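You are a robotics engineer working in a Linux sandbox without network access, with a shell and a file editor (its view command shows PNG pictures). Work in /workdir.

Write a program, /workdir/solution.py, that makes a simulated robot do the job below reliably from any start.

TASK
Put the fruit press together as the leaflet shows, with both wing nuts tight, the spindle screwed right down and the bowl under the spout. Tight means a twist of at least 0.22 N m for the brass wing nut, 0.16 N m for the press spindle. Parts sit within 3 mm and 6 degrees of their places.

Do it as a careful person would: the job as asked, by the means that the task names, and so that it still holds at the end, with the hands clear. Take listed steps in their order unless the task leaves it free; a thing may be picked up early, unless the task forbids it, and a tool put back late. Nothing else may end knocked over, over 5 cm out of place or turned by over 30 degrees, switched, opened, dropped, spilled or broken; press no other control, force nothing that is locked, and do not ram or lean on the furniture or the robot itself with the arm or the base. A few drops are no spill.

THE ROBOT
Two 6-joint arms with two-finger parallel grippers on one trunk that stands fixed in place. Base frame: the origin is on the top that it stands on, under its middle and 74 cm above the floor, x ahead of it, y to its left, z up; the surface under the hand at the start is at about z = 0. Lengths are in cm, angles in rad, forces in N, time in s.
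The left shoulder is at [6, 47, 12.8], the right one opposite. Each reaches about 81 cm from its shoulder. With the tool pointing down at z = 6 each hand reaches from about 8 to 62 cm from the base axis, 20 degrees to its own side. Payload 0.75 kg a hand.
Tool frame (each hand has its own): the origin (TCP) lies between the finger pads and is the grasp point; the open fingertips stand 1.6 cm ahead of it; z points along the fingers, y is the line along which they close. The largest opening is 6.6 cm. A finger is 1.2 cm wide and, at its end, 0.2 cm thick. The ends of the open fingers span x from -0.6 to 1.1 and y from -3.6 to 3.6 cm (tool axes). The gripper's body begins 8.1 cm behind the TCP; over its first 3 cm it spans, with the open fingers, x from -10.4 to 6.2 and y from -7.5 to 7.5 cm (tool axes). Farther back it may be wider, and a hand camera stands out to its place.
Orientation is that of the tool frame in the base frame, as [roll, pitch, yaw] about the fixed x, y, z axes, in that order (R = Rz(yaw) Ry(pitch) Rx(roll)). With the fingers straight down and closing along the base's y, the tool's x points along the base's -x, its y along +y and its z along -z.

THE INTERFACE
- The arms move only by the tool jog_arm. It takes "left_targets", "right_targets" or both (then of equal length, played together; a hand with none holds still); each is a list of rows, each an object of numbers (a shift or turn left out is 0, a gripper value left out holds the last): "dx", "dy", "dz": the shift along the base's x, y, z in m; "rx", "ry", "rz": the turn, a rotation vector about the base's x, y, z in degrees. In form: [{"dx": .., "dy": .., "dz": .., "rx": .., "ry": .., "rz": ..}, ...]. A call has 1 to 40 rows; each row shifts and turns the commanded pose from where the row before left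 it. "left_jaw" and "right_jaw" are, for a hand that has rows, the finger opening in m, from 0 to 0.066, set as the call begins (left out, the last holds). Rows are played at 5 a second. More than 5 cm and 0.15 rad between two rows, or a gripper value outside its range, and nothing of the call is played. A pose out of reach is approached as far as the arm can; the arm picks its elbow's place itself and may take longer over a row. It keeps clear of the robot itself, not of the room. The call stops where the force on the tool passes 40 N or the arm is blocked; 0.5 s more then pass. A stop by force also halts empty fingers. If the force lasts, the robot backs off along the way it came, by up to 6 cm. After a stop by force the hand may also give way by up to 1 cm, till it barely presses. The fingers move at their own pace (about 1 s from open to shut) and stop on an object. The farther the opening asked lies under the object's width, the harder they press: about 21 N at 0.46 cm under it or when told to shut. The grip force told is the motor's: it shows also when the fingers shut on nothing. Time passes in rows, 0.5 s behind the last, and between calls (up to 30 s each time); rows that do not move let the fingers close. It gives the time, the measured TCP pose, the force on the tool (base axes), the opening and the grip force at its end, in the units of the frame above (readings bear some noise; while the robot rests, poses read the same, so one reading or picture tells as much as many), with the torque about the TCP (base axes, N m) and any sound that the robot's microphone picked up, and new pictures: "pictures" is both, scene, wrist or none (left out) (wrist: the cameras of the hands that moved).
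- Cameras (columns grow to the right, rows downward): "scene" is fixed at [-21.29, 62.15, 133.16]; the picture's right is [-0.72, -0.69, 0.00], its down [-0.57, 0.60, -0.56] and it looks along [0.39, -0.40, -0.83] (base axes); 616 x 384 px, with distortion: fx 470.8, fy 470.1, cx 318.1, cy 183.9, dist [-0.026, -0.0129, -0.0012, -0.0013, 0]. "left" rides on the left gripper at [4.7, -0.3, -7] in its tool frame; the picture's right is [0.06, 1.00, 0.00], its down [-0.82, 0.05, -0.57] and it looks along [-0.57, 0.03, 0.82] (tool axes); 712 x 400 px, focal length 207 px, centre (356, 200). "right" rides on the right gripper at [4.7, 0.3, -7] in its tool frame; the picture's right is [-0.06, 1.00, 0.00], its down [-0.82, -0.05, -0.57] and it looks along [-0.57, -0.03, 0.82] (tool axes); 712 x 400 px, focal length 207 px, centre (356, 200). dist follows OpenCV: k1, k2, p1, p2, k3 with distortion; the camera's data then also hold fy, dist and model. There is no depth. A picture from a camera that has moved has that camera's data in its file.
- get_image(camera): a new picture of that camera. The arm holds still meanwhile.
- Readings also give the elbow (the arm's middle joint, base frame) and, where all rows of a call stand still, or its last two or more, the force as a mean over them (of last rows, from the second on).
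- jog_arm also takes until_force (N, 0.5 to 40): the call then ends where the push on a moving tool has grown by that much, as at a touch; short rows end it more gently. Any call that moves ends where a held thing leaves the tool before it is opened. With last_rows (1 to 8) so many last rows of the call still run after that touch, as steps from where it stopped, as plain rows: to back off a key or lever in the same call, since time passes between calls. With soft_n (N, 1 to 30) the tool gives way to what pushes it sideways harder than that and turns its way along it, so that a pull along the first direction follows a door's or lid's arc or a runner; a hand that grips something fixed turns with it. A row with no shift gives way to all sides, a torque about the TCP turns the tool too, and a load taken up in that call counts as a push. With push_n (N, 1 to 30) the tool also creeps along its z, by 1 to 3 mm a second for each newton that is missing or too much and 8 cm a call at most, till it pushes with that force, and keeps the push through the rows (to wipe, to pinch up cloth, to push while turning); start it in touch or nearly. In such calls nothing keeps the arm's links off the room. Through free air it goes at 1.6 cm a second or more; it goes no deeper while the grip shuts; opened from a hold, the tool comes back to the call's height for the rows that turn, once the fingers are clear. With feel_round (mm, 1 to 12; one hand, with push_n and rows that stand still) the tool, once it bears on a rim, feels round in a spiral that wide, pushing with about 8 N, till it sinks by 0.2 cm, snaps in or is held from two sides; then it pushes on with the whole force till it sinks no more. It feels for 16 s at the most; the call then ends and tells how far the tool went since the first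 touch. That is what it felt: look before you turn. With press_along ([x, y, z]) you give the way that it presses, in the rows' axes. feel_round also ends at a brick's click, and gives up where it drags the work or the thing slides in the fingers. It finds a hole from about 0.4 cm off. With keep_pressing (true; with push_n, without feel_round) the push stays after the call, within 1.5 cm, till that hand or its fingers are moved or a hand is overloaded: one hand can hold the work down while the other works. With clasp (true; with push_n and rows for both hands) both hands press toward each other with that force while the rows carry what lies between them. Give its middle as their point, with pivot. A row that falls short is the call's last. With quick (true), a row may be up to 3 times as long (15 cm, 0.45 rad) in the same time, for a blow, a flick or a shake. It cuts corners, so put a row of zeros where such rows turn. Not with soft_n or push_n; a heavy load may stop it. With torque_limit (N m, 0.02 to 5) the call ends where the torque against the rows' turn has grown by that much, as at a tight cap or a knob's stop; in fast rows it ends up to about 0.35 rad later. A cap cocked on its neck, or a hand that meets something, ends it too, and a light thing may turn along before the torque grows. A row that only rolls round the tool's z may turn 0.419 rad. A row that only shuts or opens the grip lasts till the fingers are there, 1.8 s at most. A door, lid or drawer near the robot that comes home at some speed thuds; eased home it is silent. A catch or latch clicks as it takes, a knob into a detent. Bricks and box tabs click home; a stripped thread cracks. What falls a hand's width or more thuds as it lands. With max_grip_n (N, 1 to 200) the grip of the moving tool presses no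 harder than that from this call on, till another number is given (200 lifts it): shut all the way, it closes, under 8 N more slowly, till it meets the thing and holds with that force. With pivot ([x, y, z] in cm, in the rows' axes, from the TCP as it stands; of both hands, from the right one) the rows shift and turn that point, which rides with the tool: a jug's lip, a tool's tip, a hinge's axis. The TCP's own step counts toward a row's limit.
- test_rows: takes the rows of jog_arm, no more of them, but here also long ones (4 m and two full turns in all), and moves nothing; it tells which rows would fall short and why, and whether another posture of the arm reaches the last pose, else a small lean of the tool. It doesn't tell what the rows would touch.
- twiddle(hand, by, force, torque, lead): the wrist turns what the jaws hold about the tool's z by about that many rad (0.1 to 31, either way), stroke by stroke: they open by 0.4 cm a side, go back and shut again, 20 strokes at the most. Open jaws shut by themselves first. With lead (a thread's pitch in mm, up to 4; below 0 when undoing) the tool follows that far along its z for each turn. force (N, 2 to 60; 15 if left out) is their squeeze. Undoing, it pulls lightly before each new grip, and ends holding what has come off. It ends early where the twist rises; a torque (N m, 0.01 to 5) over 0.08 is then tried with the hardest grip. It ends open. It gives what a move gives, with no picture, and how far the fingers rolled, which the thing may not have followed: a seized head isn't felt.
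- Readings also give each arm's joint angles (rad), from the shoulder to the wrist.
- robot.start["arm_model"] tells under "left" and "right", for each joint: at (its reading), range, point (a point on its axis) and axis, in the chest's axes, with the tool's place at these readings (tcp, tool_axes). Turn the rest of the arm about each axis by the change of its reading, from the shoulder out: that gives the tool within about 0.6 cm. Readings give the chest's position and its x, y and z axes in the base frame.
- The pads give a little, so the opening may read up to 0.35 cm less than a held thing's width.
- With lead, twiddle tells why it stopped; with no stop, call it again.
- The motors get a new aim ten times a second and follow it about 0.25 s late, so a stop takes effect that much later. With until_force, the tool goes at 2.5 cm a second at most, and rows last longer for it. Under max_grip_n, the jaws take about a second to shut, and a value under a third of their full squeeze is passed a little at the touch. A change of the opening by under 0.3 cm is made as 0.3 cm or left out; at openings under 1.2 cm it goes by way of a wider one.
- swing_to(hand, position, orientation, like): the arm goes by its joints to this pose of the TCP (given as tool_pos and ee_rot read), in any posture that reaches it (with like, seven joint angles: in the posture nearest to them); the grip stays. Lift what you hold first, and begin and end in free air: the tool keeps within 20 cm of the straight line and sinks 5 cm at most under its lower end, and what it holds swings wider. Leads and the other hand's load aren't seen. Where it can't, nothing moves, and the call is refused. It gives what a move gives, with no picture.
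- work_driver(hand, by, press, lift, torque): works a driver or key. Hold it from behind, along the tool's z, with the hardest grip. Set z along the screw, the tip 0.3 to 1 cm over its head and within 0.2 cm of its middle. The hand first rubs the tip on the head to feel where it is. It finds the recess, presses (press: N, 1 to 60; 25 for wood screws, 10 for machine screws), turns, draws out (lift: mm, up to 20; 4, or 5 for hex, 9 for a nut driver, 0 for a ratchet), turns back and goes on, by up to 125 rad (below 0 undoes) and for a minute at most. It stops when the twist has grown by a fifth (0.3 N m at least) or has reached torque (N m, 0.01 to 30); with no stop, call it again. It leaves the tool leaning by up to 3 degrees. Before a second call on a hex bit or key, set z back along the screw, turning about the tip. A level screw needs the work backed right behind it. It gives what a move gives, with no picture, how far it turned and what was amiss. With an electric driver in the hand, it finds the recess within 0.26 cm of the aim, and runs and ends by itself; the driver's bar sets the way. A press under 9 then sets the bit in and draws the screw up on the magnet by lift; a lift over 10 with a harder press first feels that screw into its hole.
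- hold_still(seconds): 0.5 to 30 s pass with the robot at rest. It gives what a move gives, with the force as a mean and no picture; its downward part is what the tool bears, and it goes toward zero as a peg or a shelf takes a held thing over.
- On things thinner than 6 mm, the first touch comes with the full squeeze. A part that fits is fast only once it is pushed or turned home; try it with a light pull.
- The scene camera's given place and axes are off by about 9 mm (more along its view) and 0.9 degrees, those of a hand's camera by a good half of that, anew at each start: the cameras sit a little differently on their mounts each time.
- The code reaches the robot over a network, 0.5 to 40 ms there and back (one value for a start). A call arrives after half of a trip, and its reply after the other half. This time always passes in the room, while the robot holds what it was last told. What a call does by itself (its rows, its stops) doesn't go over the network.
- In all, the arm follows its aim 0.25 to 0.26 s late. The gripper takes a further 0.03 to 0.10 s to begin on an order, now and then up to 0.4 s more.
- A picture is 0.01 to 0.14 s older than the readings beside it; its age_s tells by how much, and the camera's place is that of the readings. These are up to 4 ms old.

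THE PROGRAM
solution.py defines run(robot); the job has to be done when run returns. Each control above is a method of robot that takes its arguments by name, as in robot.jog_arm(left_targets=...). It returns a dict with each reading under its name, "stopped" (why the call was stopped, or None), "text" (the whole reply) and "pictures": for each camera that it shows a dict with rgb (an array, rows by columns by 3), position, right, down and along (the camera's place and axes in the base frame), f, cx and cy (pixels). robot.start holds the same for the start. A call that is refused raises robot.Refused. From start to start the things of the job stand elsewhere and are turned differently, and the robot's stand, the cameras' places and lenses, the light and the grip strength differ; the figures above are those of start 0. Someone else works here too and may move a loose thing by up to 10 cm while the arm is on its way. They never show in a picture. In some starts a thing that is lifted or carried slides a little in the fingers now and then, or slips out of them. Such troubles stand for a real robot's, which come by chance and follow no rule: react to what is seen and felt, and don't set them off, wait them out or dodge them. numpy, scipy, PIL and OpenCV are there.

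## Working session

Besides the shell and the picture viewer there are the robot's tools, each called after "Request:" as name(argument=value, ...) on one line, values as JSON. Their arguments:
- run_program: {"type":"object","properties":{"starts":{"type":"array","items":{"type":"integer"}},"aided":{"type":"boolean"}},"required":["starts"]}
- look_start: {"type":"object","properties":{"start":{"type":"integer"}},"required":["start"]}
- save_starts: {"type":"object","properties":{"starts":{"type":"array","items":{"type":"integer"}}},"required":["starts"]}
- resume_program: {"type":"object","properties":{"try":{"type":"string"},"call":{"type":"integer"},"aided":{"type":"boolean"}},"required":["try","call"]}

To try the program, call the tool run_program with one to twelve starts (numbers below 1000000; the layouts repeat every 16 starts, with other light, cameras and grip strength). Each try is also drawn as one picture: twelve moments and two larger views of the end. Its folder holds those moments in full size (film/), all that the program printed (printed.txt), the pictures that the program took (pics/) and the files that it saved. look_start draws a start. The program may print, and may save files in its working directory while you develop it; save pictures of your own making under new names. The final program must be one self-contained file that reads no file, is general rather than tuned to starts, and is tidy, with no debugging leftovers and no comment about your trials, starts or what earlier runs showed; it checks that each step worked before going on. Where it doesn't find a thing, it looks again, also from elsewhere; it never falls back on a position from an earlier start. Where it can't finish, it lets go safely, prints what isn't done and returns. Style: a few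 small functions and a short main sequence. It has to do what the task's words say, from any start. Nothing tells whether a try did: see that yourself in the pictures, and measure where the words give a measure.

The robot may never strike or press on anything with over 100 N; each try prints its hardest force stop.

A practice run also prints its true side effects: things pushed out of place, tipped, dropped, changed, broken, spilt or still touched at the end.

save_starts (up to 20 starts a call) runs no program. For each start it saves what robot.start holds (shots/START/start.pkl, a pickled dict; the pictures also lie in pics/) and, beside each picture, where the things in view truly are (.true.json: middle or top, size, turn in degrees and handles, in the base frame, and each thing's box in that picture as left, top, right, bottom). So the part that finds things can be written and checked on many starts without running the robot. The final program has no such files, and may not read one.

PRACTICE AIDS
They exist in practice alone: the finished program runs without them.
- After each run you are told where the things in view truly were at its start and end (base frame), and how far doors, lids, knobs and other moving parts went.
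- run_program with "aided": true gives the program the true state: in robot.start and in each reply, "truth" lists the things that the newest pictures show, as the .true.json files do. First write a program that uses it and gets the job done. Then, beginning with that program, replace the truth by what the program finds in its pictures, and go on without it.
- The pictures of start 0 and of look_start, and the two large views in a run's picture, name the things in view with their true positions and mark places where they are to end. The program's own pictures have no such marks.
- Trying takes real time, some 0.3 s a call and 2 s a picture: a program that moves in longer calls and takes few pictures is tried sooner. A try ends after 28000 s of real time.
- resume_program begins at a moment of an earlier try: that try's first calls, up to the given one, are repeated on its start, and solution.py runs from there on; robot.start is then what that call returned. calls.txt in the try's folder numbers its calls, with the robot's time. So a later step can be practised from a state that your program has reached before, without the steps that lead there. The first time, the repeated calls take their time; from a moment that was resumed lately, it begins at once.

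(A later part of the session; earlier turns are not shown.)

```bash
cd /workdir/dev; cat arm.py sight.py
```

```text
from parts import *

# ---------------------------------------------------------------- the arms

DOWN = pose(R=np.diag([-1.0, 1, -1]))
UPPER, CRANK = np.hypot(5.955, 30), np.arctan2(5.955, 30)
FORE, HAND, REACH = 30.0, 19.97, 59.7
LOW, HIGH = np.array([-2.9, -1.3, 0.3, -2.4, 0.2, -2.95]), np.array([2.9, 1.17, 2.75, 2.4, 2.14, 2.95])
BAND = np.radians([0.28, 0.5, 0.45, 0.1, 0.06, 0.3])
FELL_SHORT = 'the arm fell short'
CAL_SIGMA = np.r_[np.radians([0.7, 0.8, 0.8, 3.5, 3.5, 3.5]), 0.3, 0.3, 0.5, [0.006] * 3, 1, 1, 1, 0.01, 0.01]


def spin(axis, a):
    """Turns about y (1) or z (2) by an array of angles."""
    T = np.tile(np.eye(4), np.shape(a) + (1, 1))
    i, j = (axis + 1) % 3, (axis + 2) % 3
    T[..., i, i] = T[..., j, j] = np.cos(a)
    T[..., j, i], T[..., i, j] = np.sin(a), -np.sin(a)
    return T


def aimed(p, yaw, tilt=0.0):
    """The tool at p with its camera facing yaw, the fingers leaning that way by tilt."""
    return at(*p, yaw) @ turn('y', -tilt) @ DOWN


def links(shoulder, q):
    """The frames of the upper arm, the forearm and the tool."""
    q = np.moveaxis(q, -1, 0)
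    upper = pose(shoulder) @ spin(2, q[0]) @ spin(1, q[1])
    fore = upper @ at(5.955, 0, 30) @ spin(1, q[2])
    return upper, fore, fore @ at(z=FORE) @ spin(2, q[3]) @ spin(1, q[4]) @ spin(2, q[5]) @ at(z=HAND)


def joints(shoulder, T):
    """The joint angles for tool poses; the arm is straight where they lie too far."""
    w = np.moveaxis(T[..., :3, 3] - HAND * T[..., :3, 2] - shoulder, -1, 0)
    out = np.hypot(w[0], w[1])
    bend = np.arccos(np.clip((out ** 2 + w[2] ** 2 - UPPER ** 2 - FORE ** 2) / (2 * UPPER * FORE), -1, 1))
    waist = np.arctan2(w[1], w[0])
    lift = np.arctan2(out, w[2]) - np.arctan2(FORE * np.sin(bend), UPPER + FORE * np.cos(bend))
    M = spin(1, -lift - bend) @ spin(2, -waist) @ T
    return np.stack([waist, lift - CRANK, bend + CRANK, np.arctan2(M[..., 1, 2], M[..., 0, 2]),
                     np.arccos(np.clip(M[..., 2, 2], -1, 1)), np.arctan2(M[..., 2, 1], -M[..., 2, 0])], -1)


def span(q):
    return np.sqrt(UPPER ** 2 + FORE ** 2 + 2 * UPPER * FORE * np.cos(q[..., 2] - CRANK))


def reachable(q, spare=0.0):
    return ((q > LOW + 0.08 * spare) & (q < HIGH - 0.08 * spare)).all(-1) & (span(q) < REACH - spare)


class Mishap(Exception):
    """Something went otherwise than planned."""


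class Gone(Mishap):
    """A thing isn't where it was expected."""


class Link:
    """The robot with its newest reply."""

    def __init__(self, robot):
        self.robot, self.reply = robot, robot.start

    def call(self, control, **arguments):
        self.reply = getattr(self.robot, control)(**arguments)
        return self.reply


class Arm:
    """One arm. Its readings are corrected by cal: joint offsets, camera mount, base shift and sag."""

    def __init__(self, link, name):
        start = link.reply
        self.link, self.name, self.side = link, name, 1 if name == 'left' else -1
        self.shoulder = np.add(start['chest position'], start['arm_model'][name]['point'][1])
        self.mount = inv(self.reading()) @ View(start['pictures'][name]).T
        self.cal, self.slack = np.zeros(len(CAL_SIGMA)), np.zeros(6)
        self.aim = pose(self.reading()[:3, 3]) @ DOWN
        self.held = self.grip = self.grasp = None
        self.greens, self.sightings = [], []

    def reading(self):
        turned = Rotation.from_euler('xyz', self.link.reply[self.name + '_ee_rot'])
        return pose(self.link.reply[self.name + '_tool_pos'], turned.as_matrix())

    @property
    def q(self):
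        return joints(self.shoulder, self.reading())

    @property
    def width(self):
        return self.link.reply[self.name + '_gripper_width']

    @property
    def holds(self):
        return self.width > 0.5

    @property
    def force(self):
        return np.array(self.link.reply[self.name + '_force'])

    @property
    def tool(self):
        return self.place(self.q)

    def error(self, q, cal):
        fore = np.sin(q[..., 1] + q[..., 2])
        sag = np.zeros(q.shape)
        sag[..., 1], sag[..., 2] = cal[15] * (np.sin(q[..., 1] + CRANK) + 0.7 * fore - 1), cal[16] * (fore - 1)
        return cal[:6] + sag

    def place(self, q, cal=None):
        """Where the tool truly is at these joint readings."""
        cal = self.cal if cal is None else cal
        return links(self.shoulder + cal[12:15], q + self.error(q, cal))[2]

    def camera(self, q, cal=None):
        cal = self.cal if cal is None else cal
        return self.place(q, cal) @ self.mount @ nudge(cal[6:12])

    def solve(self, T):
        """The joint readings at which the tool is truly at T."""
        q = joints(self.shoulder + self.cal[12:15], T)
        return q - self.error(q, self.cal)

    def look(self):
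        self.play([], pictures='wrist')
        return self.view()

    def view(self):
        """The picture of the newest reply."""
        view = View(self.link.reply['pictures'][self.name])
        view.arm, view.q, view.width = self, self.q, self.width
        tint = view.tints()[::4, ::4]
        table = (abs(tint[..., 0] + tint[..., 1] + 0.35) < 0.1) & (abs(tint[..., 0] + 0.11) < 0.17) & (tint[..., 2] > 4)
        if table.sum() > 500:
            self.greens.append(np.median(tint[table], 0))
        view.paint(np.median(self.greens or [(-0.11, -0.25, 4.9)], 0))
        self.mask(view)
        return view

    def mask(self, view):
        """Blind a view where the fingers show."""
        view.T, blind = self.mount @ nudge(self.cal[6:12]), np.zeros_like(view.blind)
        bulge = np.array([[x, y, z] for x, z in ((1.9, -3), (-2.4, -5.3), (-2.6, -6.8)) for y in (0.5, 14)])
        for side in (-1, 1):
            for section in (FINGER_TIP, bulge):
                uv = view.pixels((np.r_[FINGER_ROOT, section] + [0, view.width / 2, 0]) * [1, side, 1])
                cv2.fillConvexPoly(blind, cv2.convexHull(np.rint(uv).astype(np.int32)), 1)
        view.T, view.blind = self.camera(view.q), cv2.dilate(blind, np.ones((7, 7), np.uint8))

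    def play(self, path, hold=1, jaw=None, **options):
        """Run through joint readings, one a row, leading each joint by its friction's dead band."""
        slack, run, aims = self.slack, np.zeros(6), [self.q + self.slack]
        droop = np.clip(joints(self.shoulder, self.aim) - aims[0], -0.08, 0.08)
        for q, last in zip(path, [self.q, *path]):
            slack = np.clip(slack + 25 * (q - last), -BAND, BAND)
            run = np.where(run * (q - last) < 0, 0, run) + q - last
            aims.append(q + slack)
        poses = links(self.shoulder, np.array(aims) + droop)[2]
        rows = []
        for a, b in zip(poses, poses[1:]):
            shift, turned = b[:3, 3] - a[:3, 3], step_of(b @ inv(a))[3:]
            n = int(max(np.linalg.norm(shift) / 4.9, np.linalg.norm(turned) / 0.148)) + 1
            rows += [dict(zip(('dx', 'dy', 'dz', 'rx', 'ry', 'rz'),
                              np.r_[shift / 100 / n, np.degrees(turned) / n].tolist()))] * n
        rows += [{}] * hold
        if jaw is not None:
            options[self.name + '_jaw'] = float(np.clip(jaw, 0, 6.6)) / 100
        for k in range(0, len(rows), 40):
            reply = self.link.call('jog_arm', **{self.name + '_targets': rows[k:k + 40]}, **options)
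            if reply['stopped'] or 'out of reach' in reply['text']:
                self.slack, self.aim = slack, links(self.shoulder, self.q + slack + droop)[2]
                return reply['stopped'] or FELL_SHORT
        self.slack = np.where(abs(run) > 1.5 * BAND, slack, np.clip(aims[-1] - self.q, -BAND, BAND))
        self.aim = poses[-1]

    def spaced(self, way, pace):
        """Points along a way in joint space, one a row, with a gentle start and end."""
        way = np.array(way)
        fine = np.vstack([np.linspace(a, b, 12, endpoint=False) for a, b in zip(way, way[1:])] + [way[-1:]])
        T = links(self.shoulder, fine)[2]
        turned = Rotation.from_matrix(T[1:, :3, :3] @ T[:-1, :3, :3].transpose(0, 2, 1)).magnitude()
        length = np.r_[0, np.maximum(np.linalg.norm(np.diff(T[:, :3, 3], axis=0), axis=1) / pace,
                                     turned / min(0.13, 0.05 * pace)).cumsum()]
        n = int(length[-1]) + 1
        steps = np.minimum(1, 0.4 * np.minimum(np.arange(n + 2) + 1, n + 2 - np.arange(n + 2))) if n > 2 else np.ones(n)
        marks = steps.cumsum() / steps.sum() * length[-1]
        return np.array([np.interp(marks, length, column) for column in fine.T]).T

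    def sweep(self, way, pace=4.0, **options):
        return self.play(self.spaced([self.q, *way], pace), **options)

    def line(self, T, start=None):
        """The joint readings along a straight line to T."""
        start = self.tool if start is None else start
        shift, turned = T[:3, 3] - start[:3, 3], step_of(T @ inv(start))[3:]
        n = int(max(np.linalg.norm(shift) / 0.7, np.linalg.norm(turned) / 0.08)) + 1
        return self.solve(np.array([pose(start[:3, 3] + s * shift, nudge(np.r_[0, 0, 0, s * turned])[:3, :3]
                                         @ start[:3, :3]) for s in np.linspace(0, 1, n + 1)[1:]]))

    def slide(self, T, pace=1.0, **options):
        return self.sweep(self.line(T), pace, **options)

    def reach(self, T, pace):
        """Slide to T, making up for what friction holds back; False if something is in the way."""
        way = unit((T - self.tool)[:3, 3])
        for _ in range(3):
            stopped = self.slide(T, pace)
            if (T - self.tool)[:3, 3] @ way < 0.45:
                return True
            if stopped or self.force @ way < -7:
                break
        return False

    def settle(self, T, point=(0, 0, 1.2), within=0.05, tries=4, lever=3):
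        """Creep till a point of the tool is where T has it, sparing joints that would have to turn round.

        Returns how far it stays off. Where something is in the way, the arm isn't pushed on."""
        def miss(q):
            now = self.place(q)
            return np.r_[(put(T, point) - put(now, point)) * [1, 1, 0.3], step_of(T @ inv(now))[3:] * [3, 3, lever]]

        for _ in range(tries):
            q, wish = self.q, self.solve(T) - self.q
            if np.linalg.norm(miss(q)[:3]) < within and abs(wish).max() < 0.012 or np.linalg.norm(self.force) > 17:
                break
            free = (wish * self.slack > 0) | (abs(wish) > BAND)
            free[3:5] = True
            slopes = np.array([miss(q) - miss(q + 1e-4 * e) for e in np.eye(6)[free]]).T / 1e-4
            step = np.zeros(6)
            step[free] = np.linalg.solve(slopes.T @ slopes + np.eye(free.sum()), slopes.T @ miss(q))
            if self.play([q + step * ((step * self.slack > 0) | (abs(wish) > BAND) | (BAND < 0.002))], hold=2):
                break
        return np.linalg.norm(put(T, point) - put(self.tool, point))
from arm import *
from scipy.optimize import least_squares
from dbg import *  # dev

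# ---------------------------------------------------------------- finding things


class Chart:
    """What views show of level planes over a window of the table, as seen from above."""

    def __init__(self, views, xs, ys, cell=0.3):
        self.views, self.cell, self.layers = views, cell, {}
        self.xy = np.moveaxis(np.mgrid[xs[0]:xs[1]:cell, ys[0]:ys[1]:cell], 0, -1)

    def layer(self, z):
        """The mean and the highest chances of each stuff at height z, and how well it was seen."""
        if z not in self.layers:
            pts = np.dstack([self.xy, np.full(self.xy.shape[:2], z)]).reshape(-1, 3)
            total, top, seen = np.zeros((len(pts), 9), np.float32), np.zeros((len(pts), 9), np.float32), np.zeros(len(pts))
            for view in self.views:
                uv, far = view.pixels(pts), np.linalg.norm(pts - view.T[:3, 3], axis=1)
                k = np.nonzero(view.shows(uv) & (far < 2.6 * (view.T[2, 3] - z)))[0]
                chance, weight = view.chance(uv[k]), (view.T[2, 3] - z) ** 2 * (6 / far[k]) ** 4
                total[k] += chance * weight[:, None]
                top[k], seen[k] = np.maximum(top[k], chance), seen[k] + weight
            mean = (total + 0.003) / (seen[:, None] + 0.01)
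            self.layers[z] = [a.reshape(*self.xy.shape[:2], -1).astype(np.float32) for a in (mean, top, seen)]
        return self.layers[z]

    def stencil(self, shape, rest):
        """The heights and stuffs of a thing's upper faces, and a margin round it."""
        n = int((np.linalg.norm(put(rest, shape.corners)[:, :2], axis=1).max() + 2) / self.cell)
        xy = np.mgrid[-n:n + 1, -n:n + 1].reshape(2, -1).T * self.cell
        eye, rays = np.array([0, 0, 800.0]), unit(np.c_[xy, np.full(len(xy), -800)])
        far, stuff = shape.cast(put(inv(rest), eye), rays @ rest[:3, :3])
        z, stuff = np.rint(800 + far * rays[:, 2] - 0.3).reshape(2 * n + 1, -1) + 0.3, stuff.reshape(2 * n + 1, -1)
        gap = cv2.distanceTransform((stuff == ANY).astype(np.uint8), cv2.DIST_L2, 3) * self.cell
        patches = [(h, s, (z == h) & (stuff == s)) for h, s in set(zip(z[stuff > 0], stuff[stuff > 0]))]
        return patches, (gap > 0.4) & (gap < 1.6)

    def search(self, shape, rest, yaws, count=3, around=(GREEN,), ground=0.0):
        """The likeliest poses of a thing that lies as in rest, with their scores."""
        patches, margin = self.stencil(shape, rest)
        shares = np.sqrt([p[2].sum() for p in patches])
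        free = self.layer(ground)[1][..., around].max(-1)
        best, heading = np.zeros(free.shape), np.zeros(free.shape)
        for yaw in yaws:
            M = cv2.getRotationMatrix2D((len(margin) // 2,) * 2, yaw, 1)

            def cover(image, patch):
                patch = cv2.warpAffine(patch.astype(np.float32), M, margin.shape)
                return cv2.filter2D(image, -1, patch / patch.sum(), borderType=cv2.BORDER_CONSTANT)

            own = sum(share * np.sqrt(abs(cover(self.layer(z)[0][..., stuff], patch)))
                      for share, (z, stuff, patch) in zip(shares / shares.sum(), patches))
            score = own ** 2 * (0.15 + 0.85 * cover(free, margin) ** 2)
            heading, best = np.where(score > best, yaw, heading), np.maximum(score, best)
        found = []
        for _ in range(count):
            i = np.unravel_index(best.argmax(), best.shape)
            found.append((best[i], at(*self.xy[i], 0, heading[i]) @ rest))
            best[np.linalg.norm(self.xy - self.xy[i], axis=2) < 3] = 0
        return found


def on_table(T, x):
    """T shifted over the table and turned about its upright."""
    return pose(T[:3, 3] + [x[0], x[1], 0], spin(2, x[2])[:3, :3] @ T[:3, :3])


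def finger_terms(views, cals):
    terms = []
    for view in views:
        if not hasattr(view, 'bare'):
            view.bare, view.fingers = copy.copy(view), fingers(view.width)
            view.bare.blind = np.zeros_like(view.blind)
        terms.append((view.bare, view.arm.mount @ nudge(cals[view.arm][6:12]), view.fingers, np.eye(4), ()))
    return terms


def fit_mount(arm, views):
    """Find how the camera sits on the gripper from the outlines of the fingers."""
    def terms(x):
        return finger_terms(views, {arm: np.r_[np.zeros(6), x]})

    arm.cal[6:12], tally = adjust(terms, arm.cal[6:12], CAL_SIGMA[6:12], (24, 16, 10, 6, 4, 3))
    for view in views:
        arm.mask(view)
    return tally[:, 1].sum() / tally[:, 0].sum()


def find_press(arms, views):
    """The rough pose of the press, and the arms' joint offsets that make all views agree on it."""
    marks = np.array([[0, 0, 7], [MAT, 0, BOARD], [-5, POST, BOARD], [-5, -POST, BOARD]])
    sights = []
    for view in views:
        chart = Chart([view], (5, 80), (-50, 50), 0.6)
        score, T = chart.search(SHAPES['press'], np.eye(4), range(-60, 61, 5), 1, (GREEN, RED))[0]
        uv = view.pixels(put(T, marks))
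        if view.shows(uv[:2]).all() and view.chance(uv[:2], [RED, WOOD]).min() > 0.3:
            sights.append((view, uv, T, score))
    if any(sum(s[0].arm is arm for s in sights) < 1 for arm in arms):
        return None
    start = np.median([[*T[:2, 3], np.radians(yaw_of(T))] for _, _, T, _ in sights], 0)

    def misses(x):
        out = [(x[3:] / np.tile(CAL_SIGMA[:6], 2))]
        for view, uv, _, score in sights:
            k = 3 + 6 * arms.index(view.arm)
            view.T = view.arm.camera(view.q, np.r_[x[k:k + 6], view.arm.cal[6:]])
            out.append((view.pixels(put(on_table(np.eye(4), x), marks)) - uv).ravel() / 6)
        return np.concatenate(out)

    x = least_squares(misses, np.r_[start, np.zeros(12)], loss='soft_l1', x_scale='jac').x
    for k, arm in enumerate(arms):
        arm.cal[:6] = x[3 + 6 * k:9 + 6 * k]
    return on_table(np.eye(4), x)


def calibrate(arms, views, things, reaches):
    """Fit the arms' errors and the places of things to all views at once."""
    n = len(CAL_SIGMA)
    pairs = [(view, k) for view in views for k, thing in enumerate(things)
             if np.linalg.norm(thing.T[:3, 3] - view.T[:3, 3]) < 55]
    hands = [view for arm in arms for view in [v for v in views if v.arm is arm][:4]]

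    def terms(x):
        cals = {arm: x[k * n:(k + 1) * n] for k, arm in enumerate(arms)}
        bodies = [(thing.shape, on_table(thing.T, d)) for thing, d in zip(things, x[2 * n:].reshape(-1, 3))]
        cameras = {view: view.arm.camera(view.q, cals[view.arm]) for view in views}
        return [(view, cameras[view], *bodies[k], [TABLE, *bodies[:k], *bodies[k + 1:]])
                for view, k in pairs] + finger_terms(hands, cals)

    x = np.concatenate([arm.cal for arm in arms] + [np.zeros(3 * len(things))])
    x, tally = adjust(terms, x, np.r_[CAL_SIGMA, CAL_SIGMA, np.tile([3, 3, 0.2], len(things))], reaches)
    for k, arm in enumerate(arms):
        arm.cal = x[k * n:(k + 1) * n]
    for view in views:
        view.arm.mask(view)
    for thing, d in zip(things, x[2 * n:].reshape(-1, 3)):
        thing.T = on_table(thing.T, d)
    return tally[:len(pairs), 1].sum() / tally[:len(pairs), 0].sum()


def fit(views, shape, T, sigma, others=(), pivot=None, reaches=(8, 5, 3, 3)):
    """A pose refined within sigma (along and about the axes of pivot), and the share of its edges that were seen."""
    pivot = pose(put(T, shape.corners.mean(0))) if pivot is None else pivot
    cameras, rest = [view.T for view in views], inv(pivot) @ T

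    def terms(x):
        return [(view, camera, shape, pivot @ nudge(x) @ rest, [TABLE, *others]) for view, camera in zip(views, cameras)]

    x, tally = adjust(terms, np.zeros(6), sigma, reaches)
    return pivot @ nudge(x) @ rest, tally[:, 1].sum() / (tally[:, 0].sum() + 3)


def nearest(views, p, count=4):
    seeing = [view for view in views if view.shows(view.pixels(p), 8)]
    return sorted(seeing, key=lambda view: np.linalg.norm(view.T[:3, 3] - p))[:count]


UPRIGHT, LYING = np.eye(4), at(-4, 0, 1.1) @ turn('y', 90) @ turn('z', 90)
RESTS = dict(  # how each thing may rest, the turn after which it looks the same, and the step of the search
    staves=[(UPRIGHT, 180, 5)], stave=[(UPRIGHT, 180, 10)],
    stand=[(UPRIGHT, 90, 10)], grid=[(UPRIGHT, 180, 10)], plate=[(UPRIGHT, 1, 1)],
    block=[(UPRIGHT, 90, 10)], hoop=[(UPRIGHT, 45, 5)], beam=[(UPRIGHT, 180, 3)], nut=[(UPRIGHT, 180, 15)],
    bowl=[(UPRIGHT, 1, 1)], spindle=[(LYING, 360, 10), (UPRIGHT, 180, 10)])
ON_TABLE, ROLLED = (1, 1, 0.001, 0.0001, 0.0001, 0.2), (1, 1, 0.001, 0.03, 0.03, 0.2)
IN_SLOT, PROPPED = (0.1, 0.1, 0.03, 0.01, 0.01, 0.01), (0.6, 0.6, 0.6, 0.12, 0.12, 0.1)


def find(kind, chart, known, falls=(), board=None):
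    """The best sighting of a thing that isn't among the known ones, or None.

    It may also lie as in one of falls. It is sought on the table or, given the press, on its board."""
    best, merit = None, 0.1
    others = [thing.body for thing in known]
    ground, around = (BOARD, (BROWN, GREEN)) if board else (0.0, (GREEN, WOOD) if kind == 'spindle' else (GREEN,))
    for rest, period, step in RESTS[kind] + [(rest, 360, 10) for rest in falls]:
        for score, T in chart.search(SHAPES[kind], at(z=ground) @ rest, range(0, period, step), 6, around, ground):
            thing = Thing(kind, T)
            under = [k for k in known if k.kind != 'stand' and k.covers(thing.middle)]
            if under != [board] * bool(board) or score < merit:
                continue
            play = ROLLED if kind == 'spindle' else ON_TABLE
            thing.T, support = fit(nearest(chart.views, thing.middle), thing.shape, T, play, others)
            if (falls or board) and support > .3: note('  cand', kind, rest[2, :3], score, support, thing.middle)  # dev
            if support > 0.36 and score * support ** 2 > merit:
                best, merit = thing, score * support ** 2
    return best


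def table_extent(views):
    """The spans of the green table top in x and y."""
    chart = Chart(views, (-10, 95), (-95, 95), 0.6)
    green = cv2.erode((chart.layer(0.0)[1][..., GREEN] > 0.95).astype(np.uint8), np.ones((7, 7), np.uint8))
    xy = chart.xy[(green.sum(1) > 20)[:, None] & (green.sum(0) > 12)]
    return np.c_[xy.min(0) - 1.8, xy.max(0) + 1.8]


def find_leaflet(chart):
    """The pose of the leaflet's foot."""
    T = chart.search(SHAPES['sheet'], UPRIGHT, range(-30, 31, 2), 1)[0][1]
    views = nearest(chart.views, T[:3, 3], 5)
    fits = [fit(views, SHAPES['page'], T @ at(0, y), (1.5, 3, 0.001, 0.0001, 0.03, 0.06), pivot=T @ at(0, y),
                reaches=(20, 12, 6, 3)) for y in range(-12, 13, 4)]
    T = max(fits, key=lambda found: found[1])[0]
    return at(*T[:2, 3], 0, yaw_of(T))
```

```bash
cd /workdir/dev; cat plan.py
```

```text
import itertools
from collections import namedtuple
from sight import *
from scipy.sparse.csgraph import dijkstra

# ---------------------------------------------------------------- keeping clear


class Room:
    """A map of heights that tells how near a point comes to anything."""
    CELL, CORNER = 0.2, np.array([-20.0, -100.0])
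    STEPS = np.array([0, 1, 2, 4, 6, 9, 13, 18, 25, 35])

    def __init__(self, bodies, extent):
        height = np.zeros((600, 1000), np.float32)
        for corners in sorted((put(T, s['corners']) for shape, T in bodies for s in shape.solids),
                              key=lambda c: c[:, 2].max()):
            ji = np.rint((corners[:, :2] - self.CORNER)[:, ::-1] / self.CELL * 16).astype(np.int32)
            cv2.fillConvexPoly(height, cv2.convexHull(ji), float(corners[:, 2].max()), shift=4)
        back, right = ((np.array([extent[0, 1] + 0.5, extent[1, 0] - 4]) - self.CORNER) / self.CELL).astype(int)
        height[back:], height[:, :max(right, 0)] = 200, 200
        layers = [height]
        for grow in np.diff(self.STEPS):
            layers.append(cv2.dilate(layers[-1], cv2.getStructuringElement(cv2.MORPH_ELLIPSE, (2 * grow + 1,) * 2)))
        self.layers = np.stack(layers, -1)

    def gap(self, pts):
        ij = np.clip(np.rint((pts[..., :2] - self.CORNER) / self.CELL).astype(int), 0, [599, 999])
        above = pts[..., 2:].astype(np.float32) - self.layers[ij[..., 0], ij[..., 1]]
        return np.minimum(above, (self.STEPS * self.CELL + 0.05).astype(np.float32)).max(-1)


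def lattice(xs, ys, zs, step):
    """Points on the faces of a box."""
    axes = [np.linspace(*s, int(np.ceil(abs(s[1] - s[0]) / step)) + 1) for s in (xs, ys, zs)]
    pts = np.stack(np.meshgrid(*axes), -1).reshape(-1, 3)
    return pts[((pts == pts.min(0)) | (pts == pts.max(0))).any(1)]


def finger_points(width):
    rim = [np.r_[s, (s + np.roll(s, 1, 0))[::2] / 2] for s in (FINGER_TIP + [0, 0, 0.15], FINGER_ROOT)]
    pts = np.vstack([rim[0] + share * (rim[1] - rim[0]) for share in (0, 0.1, 0.22, 0.36, 0.52, 0.72, 1)])
    pts = pts + [0, width / 2, 0]
    return np.r_[pts, pts * [1, -1, 1]]


def gripper_points(width):
    roots = lattice((-2.3, 3), (width / 2 + 0.6, width / 2 + 3.2), (-4.8, -7.5), 2.7)
    return np.r_[roots, roots * [1, -1, 1], lattice((-3.4, 6), (-7.4, 7.4), (-8.3, -11.5), 2.5),
                 lattice((-10.8, -4), (-2.7, 2.7), (-9.7, -14.5), 2.8), lattice((-3.5, 3.5), (-3.5, 3.5), (-14, -21), 3.6)]


def part_points(shape):
    ends = shape.edges[shape.edges[:, 12] > 0, :6]
    pts = np.vstack([shape.corners] + [np.linspace(e[:3], e[3:], int(np.linalg.norm(e[3:] - e[:3]) / 0.8) + 2) for e in ends])
    return pts[np.unique(np.rint(pts / 0.9), axis=0, return_index=True)[1]]


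def clearance(room, arm, q, width, load=None):
    """How near the fingers, and the rest with what they hold, come to the room at these joint readings."""
    _, fore, tool = links(arm.shoulder + arm.cal[12:15], q + arm.error(q, arm.cal))

    def gap(T, pts):
        return room.gap(np.einsum('nij,kj->nki', T[:, :3, :3], pts) + T[:, None, :3, 3]).min(1)

    rest = np.minimum(gap(tool, gripper_points(width)) - 0.6, gap(fore, np.c_[np.zeros((6, 2)), 6 * np.arange(6)]) - 4)
    tips = gap(tool, finger_points(width))
    return np.minimum(tips, rest) if load is None else np.minimum(np.minimum(tips, rest), gap(tool, load))


def route(room, arm, goal, width, load):
    """A roomy way to the goal: joint readings, and the least clearance of each leg. None if there is none."""
    ends = np.array([arm.q, goal])
    nodes = [ends]
    for T in arm.place(ends):
        home = np.r_[unit((arm.shoulder - T[:3, 3])[:2]), 0]
        aside = np.cross(home, [0, 0, 1])
        shifts = [[0, 0, up] + back * home for up, back in ((2, 0), (5, 0), (10, 0), (4, 3), (9, 4), (14, 9), (20, 16))]
        shifts += [-d * T[:3, 2] for d in (3, 7, 13)] + [[0, 0, 2] + 3 * d for d in (aside, -aside, home, -home)]
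        nodes.append(arm.solve(np.array([pose(shift) @ T for shift in shifts])))
    nodes.append([[waist, -0.15, 1.45, 0, 1.5, roll] for waist, roll in ends[:, [0, 5]]])
    nodes = np.vstack(nodes)
    free = clearance(room, arm, nodes, width, load)
    nodes = nodes[(np.arange(len(nodes)) < 2) | reachable(nodes) & (free > 0.3)]
    length = np.linalg.norm((nodes[:, None] - nodes) * [45, 45, 35, 15, 20, 10], axis=2) + 1.5
    stretch = 40 * np.clip(span(nodes) - REACH + 1.5, 0, 2)
    cost, least = length + stretch + stretch[:, None], {}
    while True:
        before = dijkstra(cost, indices=0, return_predecessors=True)[1]
        way = [1]
        while way[0] > 0:
            way.insert(0, before[way[0]])
        if way[0] < 0:
            return None
        legs = list(zip(way, way[1:]))
        if all(leg in least for leg in legs):
            return [(nodes[b], least[a, b]) for a, b in legs]
        for a, b in set(legs) - set(least):
            gaps = clearance(room, arm, np.linspace(nodes[a], nodes[b], int(length[a, b] / 0.8) + 3), width, load)
            floor = min([0.3] + [free[k] - 0.1 for k in (a, b) if k < 2])
            least[a, b] = least[b, a] = gaps.min()
            crowding = 12 * np.mean(np.clip(1 - gaps / 3, 0, 1) ** 2)
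            cost[a, b] = cost[b, a] = cost[a, b] + length[a, b] * crowding if gaps.min() > floor else np.inf


# ---------------------------------------------------------------- choosing how to take a part

PAD = np.array([0.28, 0, 1.15])
TILTS = (-8, 0, 8, 16, 24, 32, 40, 48, 56)
Grip = namedtuple('Grip', 'T width opening cost')


def grips(low, yaws, width, opening, turns=(0,), tilts=TILTS, cost=0.0, rest=UPRIGHT, best=6, ease=25):
    """Tool poses in a part's frame that bring the fingertips down to the point low, the part lying as in rest."""
    found = []
    for turned, yaw, tilt in itertools.product(turns, yaws, tilts):
        p = np.add(low, [0, 0, 0.55 * np.cos(np.radians(tilt)) + 0.57 * abs(np.sin(np.radians(tilt)))])
        T = at(yaw=turned) @ inv(rest) @ aimed(p, yaw, tilt) @ pose(-PAD)
        found.append(Grip(T, width, opening, cost + ((tilt - best) / ease) ** 2))
    return found


GRIPS = dict(
    grid=grips((0, 0, 0.45), (0, 180), 1.4, 3.2),
    plate=grips((0, 0, 1.8), range(0, 360, 15), 3.14, 5.4),
    block=grips((0, 0, 0.5), range(0, 360, 90), 4.6, 6.4),
    stave=grips((0, 0, 6), (90, 270), 1.2, 2.6, ease=19) + grips((0, 0, 6.3), (0, 180), 4.4, 5.2, cost=1.5, ease=19)
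    + grips((0, 1.1, 6), (90, 270), 1.2, 2.6, (0, 180), cost=0.7, ease=19),
    hoop=grips((7.28, 0, 0.75), (90, 270), 1.15, 2.8, range(0, 360, 45), TILTS[:4]),
    beam=grips((0, 0, 0.25), (0, 180), 3, 4.8) + grips((3, 0, 0.25), (0, 180), 3, 4.8, (0, 180), cost=1.5),
    nut=grips((0, 0, 0.25), (0, 180), 1.84, 3.4),
    spindle=grips((0, 0, 5.1), (0, 180), 2.2, 3.8)
    + grips((-0.9, 0, 0.3), (180,), 1.4, 2.6, (0, 180), (-8, 0, 10, 20, 28, 36), 0, LYING, 28)
    + grips((-0.9, 0, 0.3), (0,), 1.4, 2.6, (0, 180), (8, 0, -10, -20, -28, -36), 0.5, LYING, -28)
    + sum((grips((2.2, y, 0.4), (90, 270), 1.2, 2.6, (0, 180), (-10, 5, 20), 4, LYING) for y in (-2.2, 2.2)), []),
    bowl=grips((0, 0, 1.4), range(0, 360, 15), 5.5, 6.6))
LIFT = dict(grid=2, plate=2, block=1.5, stave=3, hoop=2, beam=3.8, nut=1.2, spindle=1.5, bowl=0.5)
BACK = 2.8
Fall = namedtuple('Fall', 'rest righted grips')


def tipped(kind, deg, yaw):
    """How a thing, turned by yaw, stands on the table when it is tipped by so many degrees toward x."""
    T = turn('y', deg) @ turn('z', yaw)
    corners = put(T, SHAPES[kind].corners)
    return pose([*(corners.min(0) + corners.max(0))[:2] / -2, -corners[:, 2].min()]) @ T


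def fall(kind, deg, yaw, heights, width, opening, left=0):
    """A way to lie fallen over, the pose from which the thing stands again, and its grips at heights along it.

    The steep grips at the first height swing it up; the others only carry it."""
    rest = tipped(kind, deg, yaw)
    z = max(0.15, put(rest, SHAPES[kind].corners)[:, 2].max() - 1.8)
    found = [grips((put(rest, (0, 0, height))[0], 0, z), (0, 180), width, opening, rest=rest, ease=40, cost=0.3 * k,
                   tilts=(0, 12, 24) + (42, 48, 52, 56) * (k == 0)) for k, height in enumerate(heights)]
    return Fall(rest, tipped(kind, left, yaw), sum(found, []))


FALLS = dict(stave=[fall('stave', 90, 0, (6, 4, 1.5, 7.2), 4.4, 5.6), fall('stave', 90, 90, (6, 4, 1, 7.2), 1.2, 2.6)],
             block=[fall('block', 90, 0, [1.4], 4.6, 6)],
             nut=[fall('nut', 90, 90, [1.55], 4.46, 5.7), fall('nut', 126, 90, [1.55], 4.46, 5.7, 28)])


def effort(room, arm, kind, poses, chosen):
    """What it costs to hold a part at each pose (rows) by each chosen grip (columns); inf where it can't be done."""
    cost = np.full((len(poses), len(chosen)), np.inf)
    for k, grip in enumerate(chosen):
        tools = np.array(poses) @ grip.T
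        q = arm.solve(np.stack([tools, at(z=LIFT[kind]) @ tools, tools @ at(z=-BACK)]))
        ok = reachable(q, 0.3).all(0) & (tools[:, 2, 2] < 0.05)
        if ok.any():
            q = q[:, ok]
            gap = [clearance(room, arm, row, grip.opening) for row in q]
            strain = np.clip(span(q).max(0) - REACH + 3, 0, 3) ** 2 / 6 + np.clip(abs(q[0, :, 5]) - 1.9, 0, 1)
            crowding = 2 * np.clip(1 - np.minimum(gap[1], gap[2]) / 1.5, 0, 1) ** 2
            hand = np.einsum('nij,kj->nki', tools[ok, :3, :3], gripper_points(grip.opening)) + tools[ok, None, :3, 3]
            cramp = 2.5 * np.clip(13.5 - np.linalg.norm(hand - [*arm.shoulder[:2], 8], axis=2).min(1), 0, 3)
            cost[ok, k] = np.where(np.min(gap, 0) > 0.1, strain + crowding + cramp, np.inf)
    return cost


def stopovers(room, shape, rest, yaws):
    """Poses on the table in front of the robot in which a thing can be set down with room round it."""
    free = cv2.distanceTransform((room.layers[..., 0] <= 0).astype(np.uint8), cv2.DIST_L2, 5) * room.CELL
    spots, pts, found = np.mgrid[12:50:1.5, -39:40:1.5].reshape(2, -1).T, part_points(shape), []
    for yaw in yaws:
        i, j = np.rint((spots[:, None] + put(at(yaw=yaw) @ rest, pts)[:, :2] - room.CORNER) / room.CELL).astype(int).T
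        gap = free[i, j].min(0)
        merit = [np.minimum(gap, 7) - 0.12 * np.hypot(*((spots - (22, y)) * (1, 2)).T) for y in (0, -15, 15, -30, 30)]
        best = {np.where(gap > 1.5, m, -99).argmax() for m in merit}
        found += [at(*spots[k], 0, yaw) @ rest for k in best if gap[k] > 1.5]
    return found


def hops(room, arms, thing, chosen, goals, stops, shunned):
    """The cheapest way to one of the goals, by way of stops: its cost and its first arm, grip and pose's index."""
    poses = [thing.T, *goals, *stops]
    cost = np.hstack([effort(room, arm, thing.kind, poses, chosen) for arm in arms])
    extra = np.array([4 + grip.cost + sum(1.5 * (g.width == grip.width) + 3 * (abs(g.T - grip.T)[:3, :3].max() < 0.3)
                                          for a, g in shunned if a is arm) for arm in arms for grip in chosen])
    total, before = dijkstra([(row + cost + extra).min(1) for row in cost], indices=0, return_predecessors=True)
    k = 1 + total[1:1 + len(goals)].argmin()
    best = total[k]
    while before[k] > 0:
        k = before[k]
    option = (cost[0] + cost[k] + extra).argmin()
    return best, arms[option // len(chosen)], chosen[option % len(chosen)], k - 1


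def shoves(room, arms, thing):
    """Ways to push a thing over the table with the shut fingers: the room it gains, the arm and the tool's poses."""
    pts, middle = put(thing.T, part_points(thing.shape)), thing.middle
    ground = pts[:, 2].min()
    free = cv2.dilate((room.layers[..., 0] < ground + 0.4).astype(np.uint8), np.ones((7, 7), np.uint8))
    free = cv2.distanceTransform(free, cv2.DIST_L2, 5) * room.CELL
    for heading, length in itertools.product(range(0, 360, 15), (3, 7)):
        way = put(at(yaw=heading), (1, 0, 0))
        swept = pts + np.arange(1, length + 1)[:, None, None] * way
        gaps = free[tuple(np.rint((swept[..., :2] - room.CORNER) / room.CELL).astype(int).T)].min(0)
        behind = middle + way * (((pts - middle) @ way).min() - 1.1)
        merit = min(gaps[-1], 8) - 0.1 * np.linalg.norm(middle + length * way - (25, 0, 0))
        for arm, yaw, tilt in itertools.product(arms, range(0, 360, 30), (0, 15, 30)) if gaps.all() else ():
            tools = [aimed((*(behind + on * way)[:2], ground + up), yaw, tilt) @ at(z=-1.5)
                     for on, up in ((0, 4.5), (0, 0.8), (length / 2, 0.8), (length + 1, 0.8))]
            q = arm.solve(np.array(tools))
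            if reachable(q, 0.5).all() and clearance(room, arm, q, 0).min() > 0.15:
                yield merit - 0.2 * abs(q[0, 5]) - 0.02 * tilt, arm, tools
```

```bash
cd /workdir/dev; cat hands.py
```

```text
from plan import *
from dbg import *  # dev

# ---------------------------------------------------------------- the work bench: looking, taking, setting down

SURVEY = (((24, 56, 30), 10, 0), ((43, 52, 29), 0, 8), ((38, 30, 30), -25, 12), ((14, 28, 30), -50, 0),
          ((16, 8, 29), -10, 15), ((28, 12, 30), -55, 15), ((38, 20, 29), -85, 20))
SECOND_SURVEY = (((20, 16, 30), -30, 22), ((24, 26, 32), -65, 25), ((36, 8, 30), -35, 14), ((46, 28, 30), -10, 24),
                 ((42, 60, 30), 35, 12), ((22, 62, 32), 70, 0), ((12, 22, 32), -110, 0), ((30, 40, 34), -15, -8))
KINDS = ('staves', 'stand', 'grid', 'plate', 'block', 'hoop', 'beam', 'nut', 'nut', 'bowl', 'spindle')
PRESS_PLAY = (0.3, 0.3, 0.3, 0.008, 0.008, 0.008)
NEW_GRASP = np.array([0.1, 0.1, 0.15, 0.02, 0.012, 0.02])
SLID_GRASP = np.array([0.03, 0.03, 0.6, 0.02, 0.08, 0.02])
ANY_GRASP = np.array([0.5, 0.15, 0.5, 0.06, 0.1, 0.04])


class Bench:
    def __init__(self, robot):
        self.link = Link(robot)
        self.arms = [Arm(self.link, name) for name in ('left', 'right')]
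        self.things, self.press, self.extent = [], None, None

    def all(self, kind):
        return [thing for thing in self.things if thing.kind == kind]

    def others(self, *without):
        return [thing for thing in self.things if thing not in without and thing.kind not in ('mast', 'leaflet')]

    def bodies(self, *without):
        return [thing.body for thing in self.others(*without)]

    def room(self, *without):
        return Room([thing.body for thing in self.things if thing not in without], self.extent)

    def home(self, arm):
        return aimed((24, arm.side * 49, 30), 0)

    def tour(self, stops):
        """Pictures from high above everything, by one arm after the other."""
        views = []
        for arm in self.arms:
            arm.sweep([arm.solve(self.home(arm))], jaw=6.6)
        for arm in self.arms:
            for (x, y, z), yaw, tilt in stops:
                arm.sweep([arm.solve(aimed((x, arm.side * y, z), arm.side * yaw, tilt))], hold=2, pictures='wrist')
                views.append(arm.view())
            arm.sweep([arm.solve(self.home(arm))])
        return views

    def survey(self):
        """Learn the arms' errors and where everything is."""
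        views, missing = [], ['press']
        for stops in (SURVEY, SECOND_SURVEY):
            views += self.tour(stops)
            for arm in self.arms:
                fit_mount(arm, [view for view in views if view.arm is arm][:4])
            T = find_press(self.arms, views)
            if T is None:
                continue
            self.press = Thing('press', T)
            self.things, missing = [self.press], []
            if calibrate(self.arms, views, self.things, (12, 8, 6, 4, 3)) < 0.45:
                missing = ['press']
                continue
            self.extent = table_extent(views)
            chart = Chart(views, (-4, self.extent[0, 1]), self.extent[1])
            for kind in KINDS:
                thing = find(kind, chart, self.things)
                self.things.append(thing) if thing else missing.append(kind)
            if not missing:
                break
        if missing:
            raise Mishap('not found: ' + ', '.join(missing))
        calibrate(self.arms, views, self.things, (6, 4, 3, 3))
        rack = self.all('staves')[0]
        self.things.remove(rack)
        self.things += [Thing('rack', rack.T), Thing('leaflet', find_leaflet(chart)), Thing('mast', UPRIGHT)]
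        self.things += [Thing('stave', rack.T @ slot) for slot in SLOTS]

    def overlook(self, p, spare=None):
        """Pictures of a point's surroundings from above, from as many sides as the arms reach."""
        views = []
        for arm in self.arms:
            away = np.degrees(np.arctan2(*(p - arm.shoulder)[1::-1]))
            for side in (-1, 1):
                poses = [aimed(put(at(*p[:2], 0, away), (-back, 8 * side, 28)), away - 20 * side, tilt)
                         for back, tilt in ((6, 0), (10, 12), (16, 25))]
                q = arm.solve(np.array(poses))
                good = reachable(q, 0.5) & (clearance(self.room(spare), arm, q, 6.6) > 1.5)
                if good.any():
                    self.travel(arm, poses[good.argmax()], spare, 6.6)
                    views.append(arm.look())
        return views

    def refit(self, thing, views):
        """The pose of a thing that is still on the press or back in its holder, or None."""
        for holder, guess, play in [(self.press, thing.T, PROPPED), (self.all('rack')[0], thing.origin, IN_SLOT),
                                    (self.all('stand')[0], thing.origin, ROLLED)]:
            if holder.covers(guess[:3, 3]):
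                T, support = fit(views, thing.shape, guess, play, self.bodies(thing))
                note('REFIT', thing.kind, support, change(guess, T), truth(thing))  # dev
                if support > 0.42:
                    return T
        return None

    def seek(self, thing, views, xs, ys):
        """The pose of a thing that lies anyhow on the table or on the press's board, or None."""
        falls = [fall.rest for fall in FALLS.get(thing.kind, ())]
        for board, level in ((None, 0), (self.press, BOARD)):
            chart = Chart([view.without(self.bodies(thing), level + 0.3) for view in views], xs, ys)
            found = find(thing.kind, chart, self.others(thing), falls, board)
            if found:
                return found.T
        return None

    def relocate(self, thing):
        """Look for a thing round where it was last seen, then all over the table."""
        views, (x, y, _) = self.overlook(thing.middle, thing), thing.middle
        if self.press.covers(thing.middle):
            for view in views:
                view.T = self.press.T @ inv(self.sight(view)) @ view.T
        T = self.seek(thing, views, (x - 24, x + 24), (y - 24, y + 24))
        if T is None:
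            T = self.refit(thing, views)
        for stops in (SURVEY, SECOND_SURVEY):
            if T is None:
                self.go_home(thing)
                views += self.tour(stops)
                T = self.seek(thing, views, (-4, self.extent[0, 1]), self.extent[1])
        if T is None:
            note('RELOCATE', thing.kind, 'LOST', truth(thing))  # dev
            raise Mishap(f'the {thing.kind} is lost')
        thing.T = T
        note('RELOCATE', thing.kind, thing.middle, 't%d' % np.degrees(np.arccos(T[2, 2])), truth(thing))  # dev
        for view in views[:4]: show(view, [thing.body], self.bodies(thing), tag='_%d' % views.index(view))  # dev

    def go_home(self, spare=None, but=None):
        for arm in self.arms:
            if arm is not but and np.linalg.norm((arm.tool - self.home(arm))[:3, 3]) > 6:
                self.go(arm, self.home(arm), spare)

    def travel(self, arm, T, spare=None, jaw=None):
        """Bring the tool to T by a way that touches nothing (but spare), the other arm out of the way."""
        self.go_home(spare, arm)
        self.go(arm, T, spare, jaw)

    def go(self, arm, T, spare=None, jaw=None):
        load = put(arm.grasp, part_points(arm.held.shape)) if arm.held else None
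        goal, room = arm.solve(T), self.room(arm.held, spare)
        for _ in range(3):
            legs = reachable(goal, -0.5) and route(room, arm, goal, max(arm.width, jaw or 0), load)
            if not legs:
                raise Mishap('no free way')
            starts = [arm.q] + [q for q, _ in legs]
            path = [arm.spaced([a, b], np.clip(1.6 * gap, 0.7, 4)) for a, (b, gap) in zip(starts, legs)]
            note('travel', arm.name, [round(float(g), 1) for _, g in legs], sum(map(len, path)))  # dev
            stopped = arm.play(np.vstack(path), jaw=jaw)
            if stopped != FELL_SHORT:
                break
        self.check(stopped)

    def check(self, stopped):
        if stopped:
            raise Mishap(stopped)

    def spot(self, arm, thing, reaches=(16, 10, 6, 3, 3)):
        """Look at a thing from near by and correct its pose; returns how it appears from here."""
        view = arm.look()
        lean = 0.03 if thing.kind == 'spindle' else 0.008
        T, support = fit([view], thing.shape, thing.T, (1, 1, 0.15, lean, lean, 0.2), self.bodies(thing), reaches=reaches)
        note('spot', thing.kind, support, change(thing.T, T))  # dev
        show(view, [(thing.shape, T)], self.bodies(thing))  # dev
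        if support < 0.35:
            raise Gone(f'the {thing.kind} is not where it was')
        thing.T = on_table(thing.T, [*(T - thing.T)[:2, 3], step_of(T @ inv(thing.T))[5]])
        return T

    def take(self, arm, thing, grip):
        """Grasp a thing and lift it clear."""
        starts = [thing.T @ grip.T @ at(z=-back) for back in (8, 6, 4, BACK)]
        q = arm.solve(np.array(starts))
        roomy = reachable(q) & (clearance(self.room(), arm, q, 6.6) > 0.8)
        self.travel(arm, starts[roomy.argmax() if roomy.any() else -1], jaw=6.6 if roomy.any() else grip.opening)
        T = self.spot(arm, thing) @ grip.T
        self.check(arm.slide(T @ at(z=-BACK), 1.2, jaw=grip.opening, hold=3))
        seen = self.spot(arm, thing, (8, 5, 3, 3))
        T = at(z=max(0, (thing.T - seen)[2, 3])) @ seen @ grip.T
        arm.settle(T @ at(z=0.2 - BACK), within=0.1)
        self.check(arm.slide(T @ at(z=-0.4), 0.6))
        arrived = arm.settle(T, within=0.1, tries=3) < 0.5
        note('at grasp', change(T, arm.tool), arm.force)  # dev
        if arm.force[2] > 8:
            arm.slide(at(z=0.15) @ arm.tool)
        if arrived:
            arm.play([], hold=1, jaw=0)
            arm.play([], hold=2)
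        note('width', arm.width)  # dev
        if not -0.5 < arm.width - grip.width < 0.3:
            arm.play([], hold=4, jaw=grip.opening)
            arm.slide(T @ at(z=-BACK))
            raise Mishap(f'the fingers missed the {thing.kind}')
        off = step_of(inv(arm.tool @ pose(PAD)) @ seen @ grip.T @ pose(PAD))
        arm.grasp = pose(PAD) @ nudge(off * [1, 0, 1, 0, 1, 0]) @ inv(grip.T @ pose(PAD))
        arm.held, arm.grip, thing.origin = thing, grip, thing.T
        self.check(arm.slide(at(z=LIFT[thing.kind]) @ T, 0.6))
        self.inspect(arm, NEW_GRASP)

    def inspect(self, arm, play=NEW_GRASP / 5):
        """Look how the held thing sits in the fingers, where it may have slid; returns the view."""
        view, tool, thing = arm.look(), arm.tool, arm.held
        pads = tool @ pose(PAD) @ spin(1, np.arctan2(-tool[2, 0], -tool[2, 2]))

        def attempt(drop, sigma, doubt):
            T, support = fit([view], thing.shape, at(z=-drop) @ tool @ arm.grasp, sigma, self.bodies(thing), pads,
                             (14, 9, 5, 3, 3) if doubt else (6, 4, 3))
            return T, support - doubt

        fits = [attempt(0, play, 0), attempt(0, SLID_GRASP, 0.03), attempt(0.7, SLID_GRASP, 0.03), attempt(0.3, ANY_GRASP, 0.1)]
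        T, support = max(fits, key=lambda found: found[1])
        note('held' if T is fits[0][0] else 'SLID', np.array([f[1] for f in fits]), change(np.eye(4), inv(pads) @ T @ inv(tool @ arm.grasp) @ pads), hang(arm))  # dev
        show(view, [(thing.shape, T)], self.bodies(thing))  # dev
        if support < 0.25 or not arm.holds:
            raise Mishap(f'the {thing.kind} is not in the fingers as it should be')
        arm.grasp, thing.T = inv(tool) @ T, T
        return view

    def sight(self, view):
        """Where the press appears in a view, which shows the small errors of the arm's present posture."""
        T, support = fit([view], self.press.shape, self.press.T, PRESS_PLAY, self.bodies(self.press),
                         self.press.T @ at(z=10), (10, 6, 3, 3))
        note('press', support, change(self.press.T @ at(z=10), T @ at(z=10)))  # dev
        show(view, [(self.press.shape, T)] + [a.held.body for a in self.arms if a.held], self.bodies(self.press))  # dev
        view.arm.sightings.append(T if support > 0.3 else self.press.T)
        return view.arm.sightings[-1]

    def consensus(self, arm, place):
        """The pose of the press that an arm's last two sightings and all its earlier ones agree on, round a place."""
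        near = self.press.T @ pose(place[:3, 3])
        steps = [step_of(inv(near) @ T @ pose(place[:3, 3])) for T in arm.sightings]
        return near @ nudge(np.median([*steps[-2:], np.median(steps, 0)], 0)) @ pose(-place[:3, 3])

    def hover(self, arm, goal, tries=4):
        """Line the held thing up with a pose."""
        T, foot = goal @ inv(arm.grasp), arm.grasp[:3, 3]
        if not reachable(arm.solve(T), -0.5):
            raise Mishap('out of reach')
        if np.linalg.norm(put(arm.tool, foot) - put(T, foot)) > 0.3:
            self.check(arm.slide(T, 0.5))
        arm.settle(T, foot, tries=tries, lever=max(3, arm.held.shape.corners[:, 0].max()))
        note('hover', change(goal, arm.tool @ arm.grasp), truth(arm.held, self.press))  # dev

    def lower(self, arm, T, heights):
        """Bring the held thing straight down to T by way of these heights over it; False if it sticks."""
        for height in heights:
            self.check(arm.slide(at(z=height) @ T @ inv(arm.grasp), 0.3))
            note('lower', height, change(T, arm.tool @ arm.grasp), arm.force, truth(arm.held, self.press))  # dev
            if (arm.tool @ arm.grasp)[2, 3] - T[2, 3] > max(height, 0) + 0.35:
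                return False
        return True

    def release(self, arm):
        """Open the fingers and draw them back."""
        arm.held.T, arm.held = arm.tool @ arm.grasp, None
        arm.play([], hold=5, jaw=arm.grip.opening)
        self.check(arm.slide(arm.tool @ at(z=-BACK), 0.7))

    def set_down(self, arm, T, look=True):
        """Put the held thing on the table."""
        thing = arm.held
        self.travel(arm, at(z=2) @ T @ inv(arm.grasp))
        if look:
            self.inspect(arm)
        self.hover(arm, at(z=0.5 if look else 1.5) @ T, 1)
        self.lower(arm, T, [-0.1] if look else [0.9, 0.4, -0.1])
        self.release(arm)
        thing.T = at(*T[:2, 3], 0, yaw_of(T)) if 0.7 < T[2, 2] < 0.95 else T
        self.spot(arm, thing)

    def put_away(self, arm):
        """Put the held thing down where there is room, if need be where it came from."""
        thing, room = arm.held, self.room(arm.held)
        stops = stopovers(room, thing.shape, RESTS[thing.kind][0][0], range(0, 360, 20)) + [thing.origin]
        cost = effort(room, arm, thing.kind, stops, [arm.grip._replace(T=inv(arm.grasp))])[:, 0]
        cost += [np.linalg.norm((T @ inv(arm.grasp) - arm.tool)[:3]) / 20 for T in stops]
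        cost[-1] = min(cost[-1] + 5, 99)
        for k in cost.argsort()[:3]:
            try:
                return self.set_down(arm, stops[k], look=k == cost.argmin())
            except Mishap:
                if not (arm.held and arm.holds):
                    raise

    def shove(self, thing):
        """Push a thing that can't be grasped where it lies into the open."""
        _, arm, tools = max(shoves(self.room(thing), self.arms, thing), key=lambda way: way[0], default=(0, None, None))
        if not arm or self.press.covers(thing.middle) and thing.middle[2] > FLOOR:
            raise Mishap(f'the {thing.kind} is out of reach')
        note('SHOVE', arm.name, tools[1][:3, 3], tools[-1][:3, 3])  # dev
        self.travel(arm, tools[0], jaw=0)
        arm.settle(tools[0], within=0.1)
        if arm.reach(tools[1], 0.6):
            arm.slide(tools[-1], 0.6)
        self.check(arm.slide(at(z=4) @ arm.tool))
        self.relocate(thing)

    def recover(self, thing):
        """After a mishap: empty the hands and find the thing again."""
        for arm in self.arms:
            if arm.held:
                arm.play([], hold=3)
                thing.T = arm.tool @ arm.grasp
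                if arm.holds:
                    try:
                        return self.put_away(arm)
                    except Mishap:
                        pass
                arm.held = None
                arm.slide(at(z=2) @ arm.tool)
        self.relocate(thing)

    def measure(self, arm, thing, guesses, play=(0.4, 0.4, 0.4, 0.06, 0.06, 0.1)):
        """Look at a thing on the press; its pose and the guesses at it are in the press's frame."""
        view = arm.look()
        seen = self.sight(view)
        T, support = max((fit([view], thing.shape, seen @ guess, play, self.bodies(thing), reaches=(12, 8, 5, 3, 3))
                          for guess in guesses), key=lambda found: found[1])
        note('measure', thing.kind, support, (inv(seen) @ T)[:3, 3], yaw_of(inv(seen) @ T), np.degrees(np.arccos(T[2, 2])), truth(thing, self.press))  # dev
        show(view, [(thing.shape, T), (self.press.shape, seen)], self.bodies(thing, self.press))  # dev
        if support < 0.3:
            raise Gone(f'the {thing.kind} is not where it was put')
        thing.T = self.press.T @ inv(seen) @ T
        return inv(seen) @ T
```

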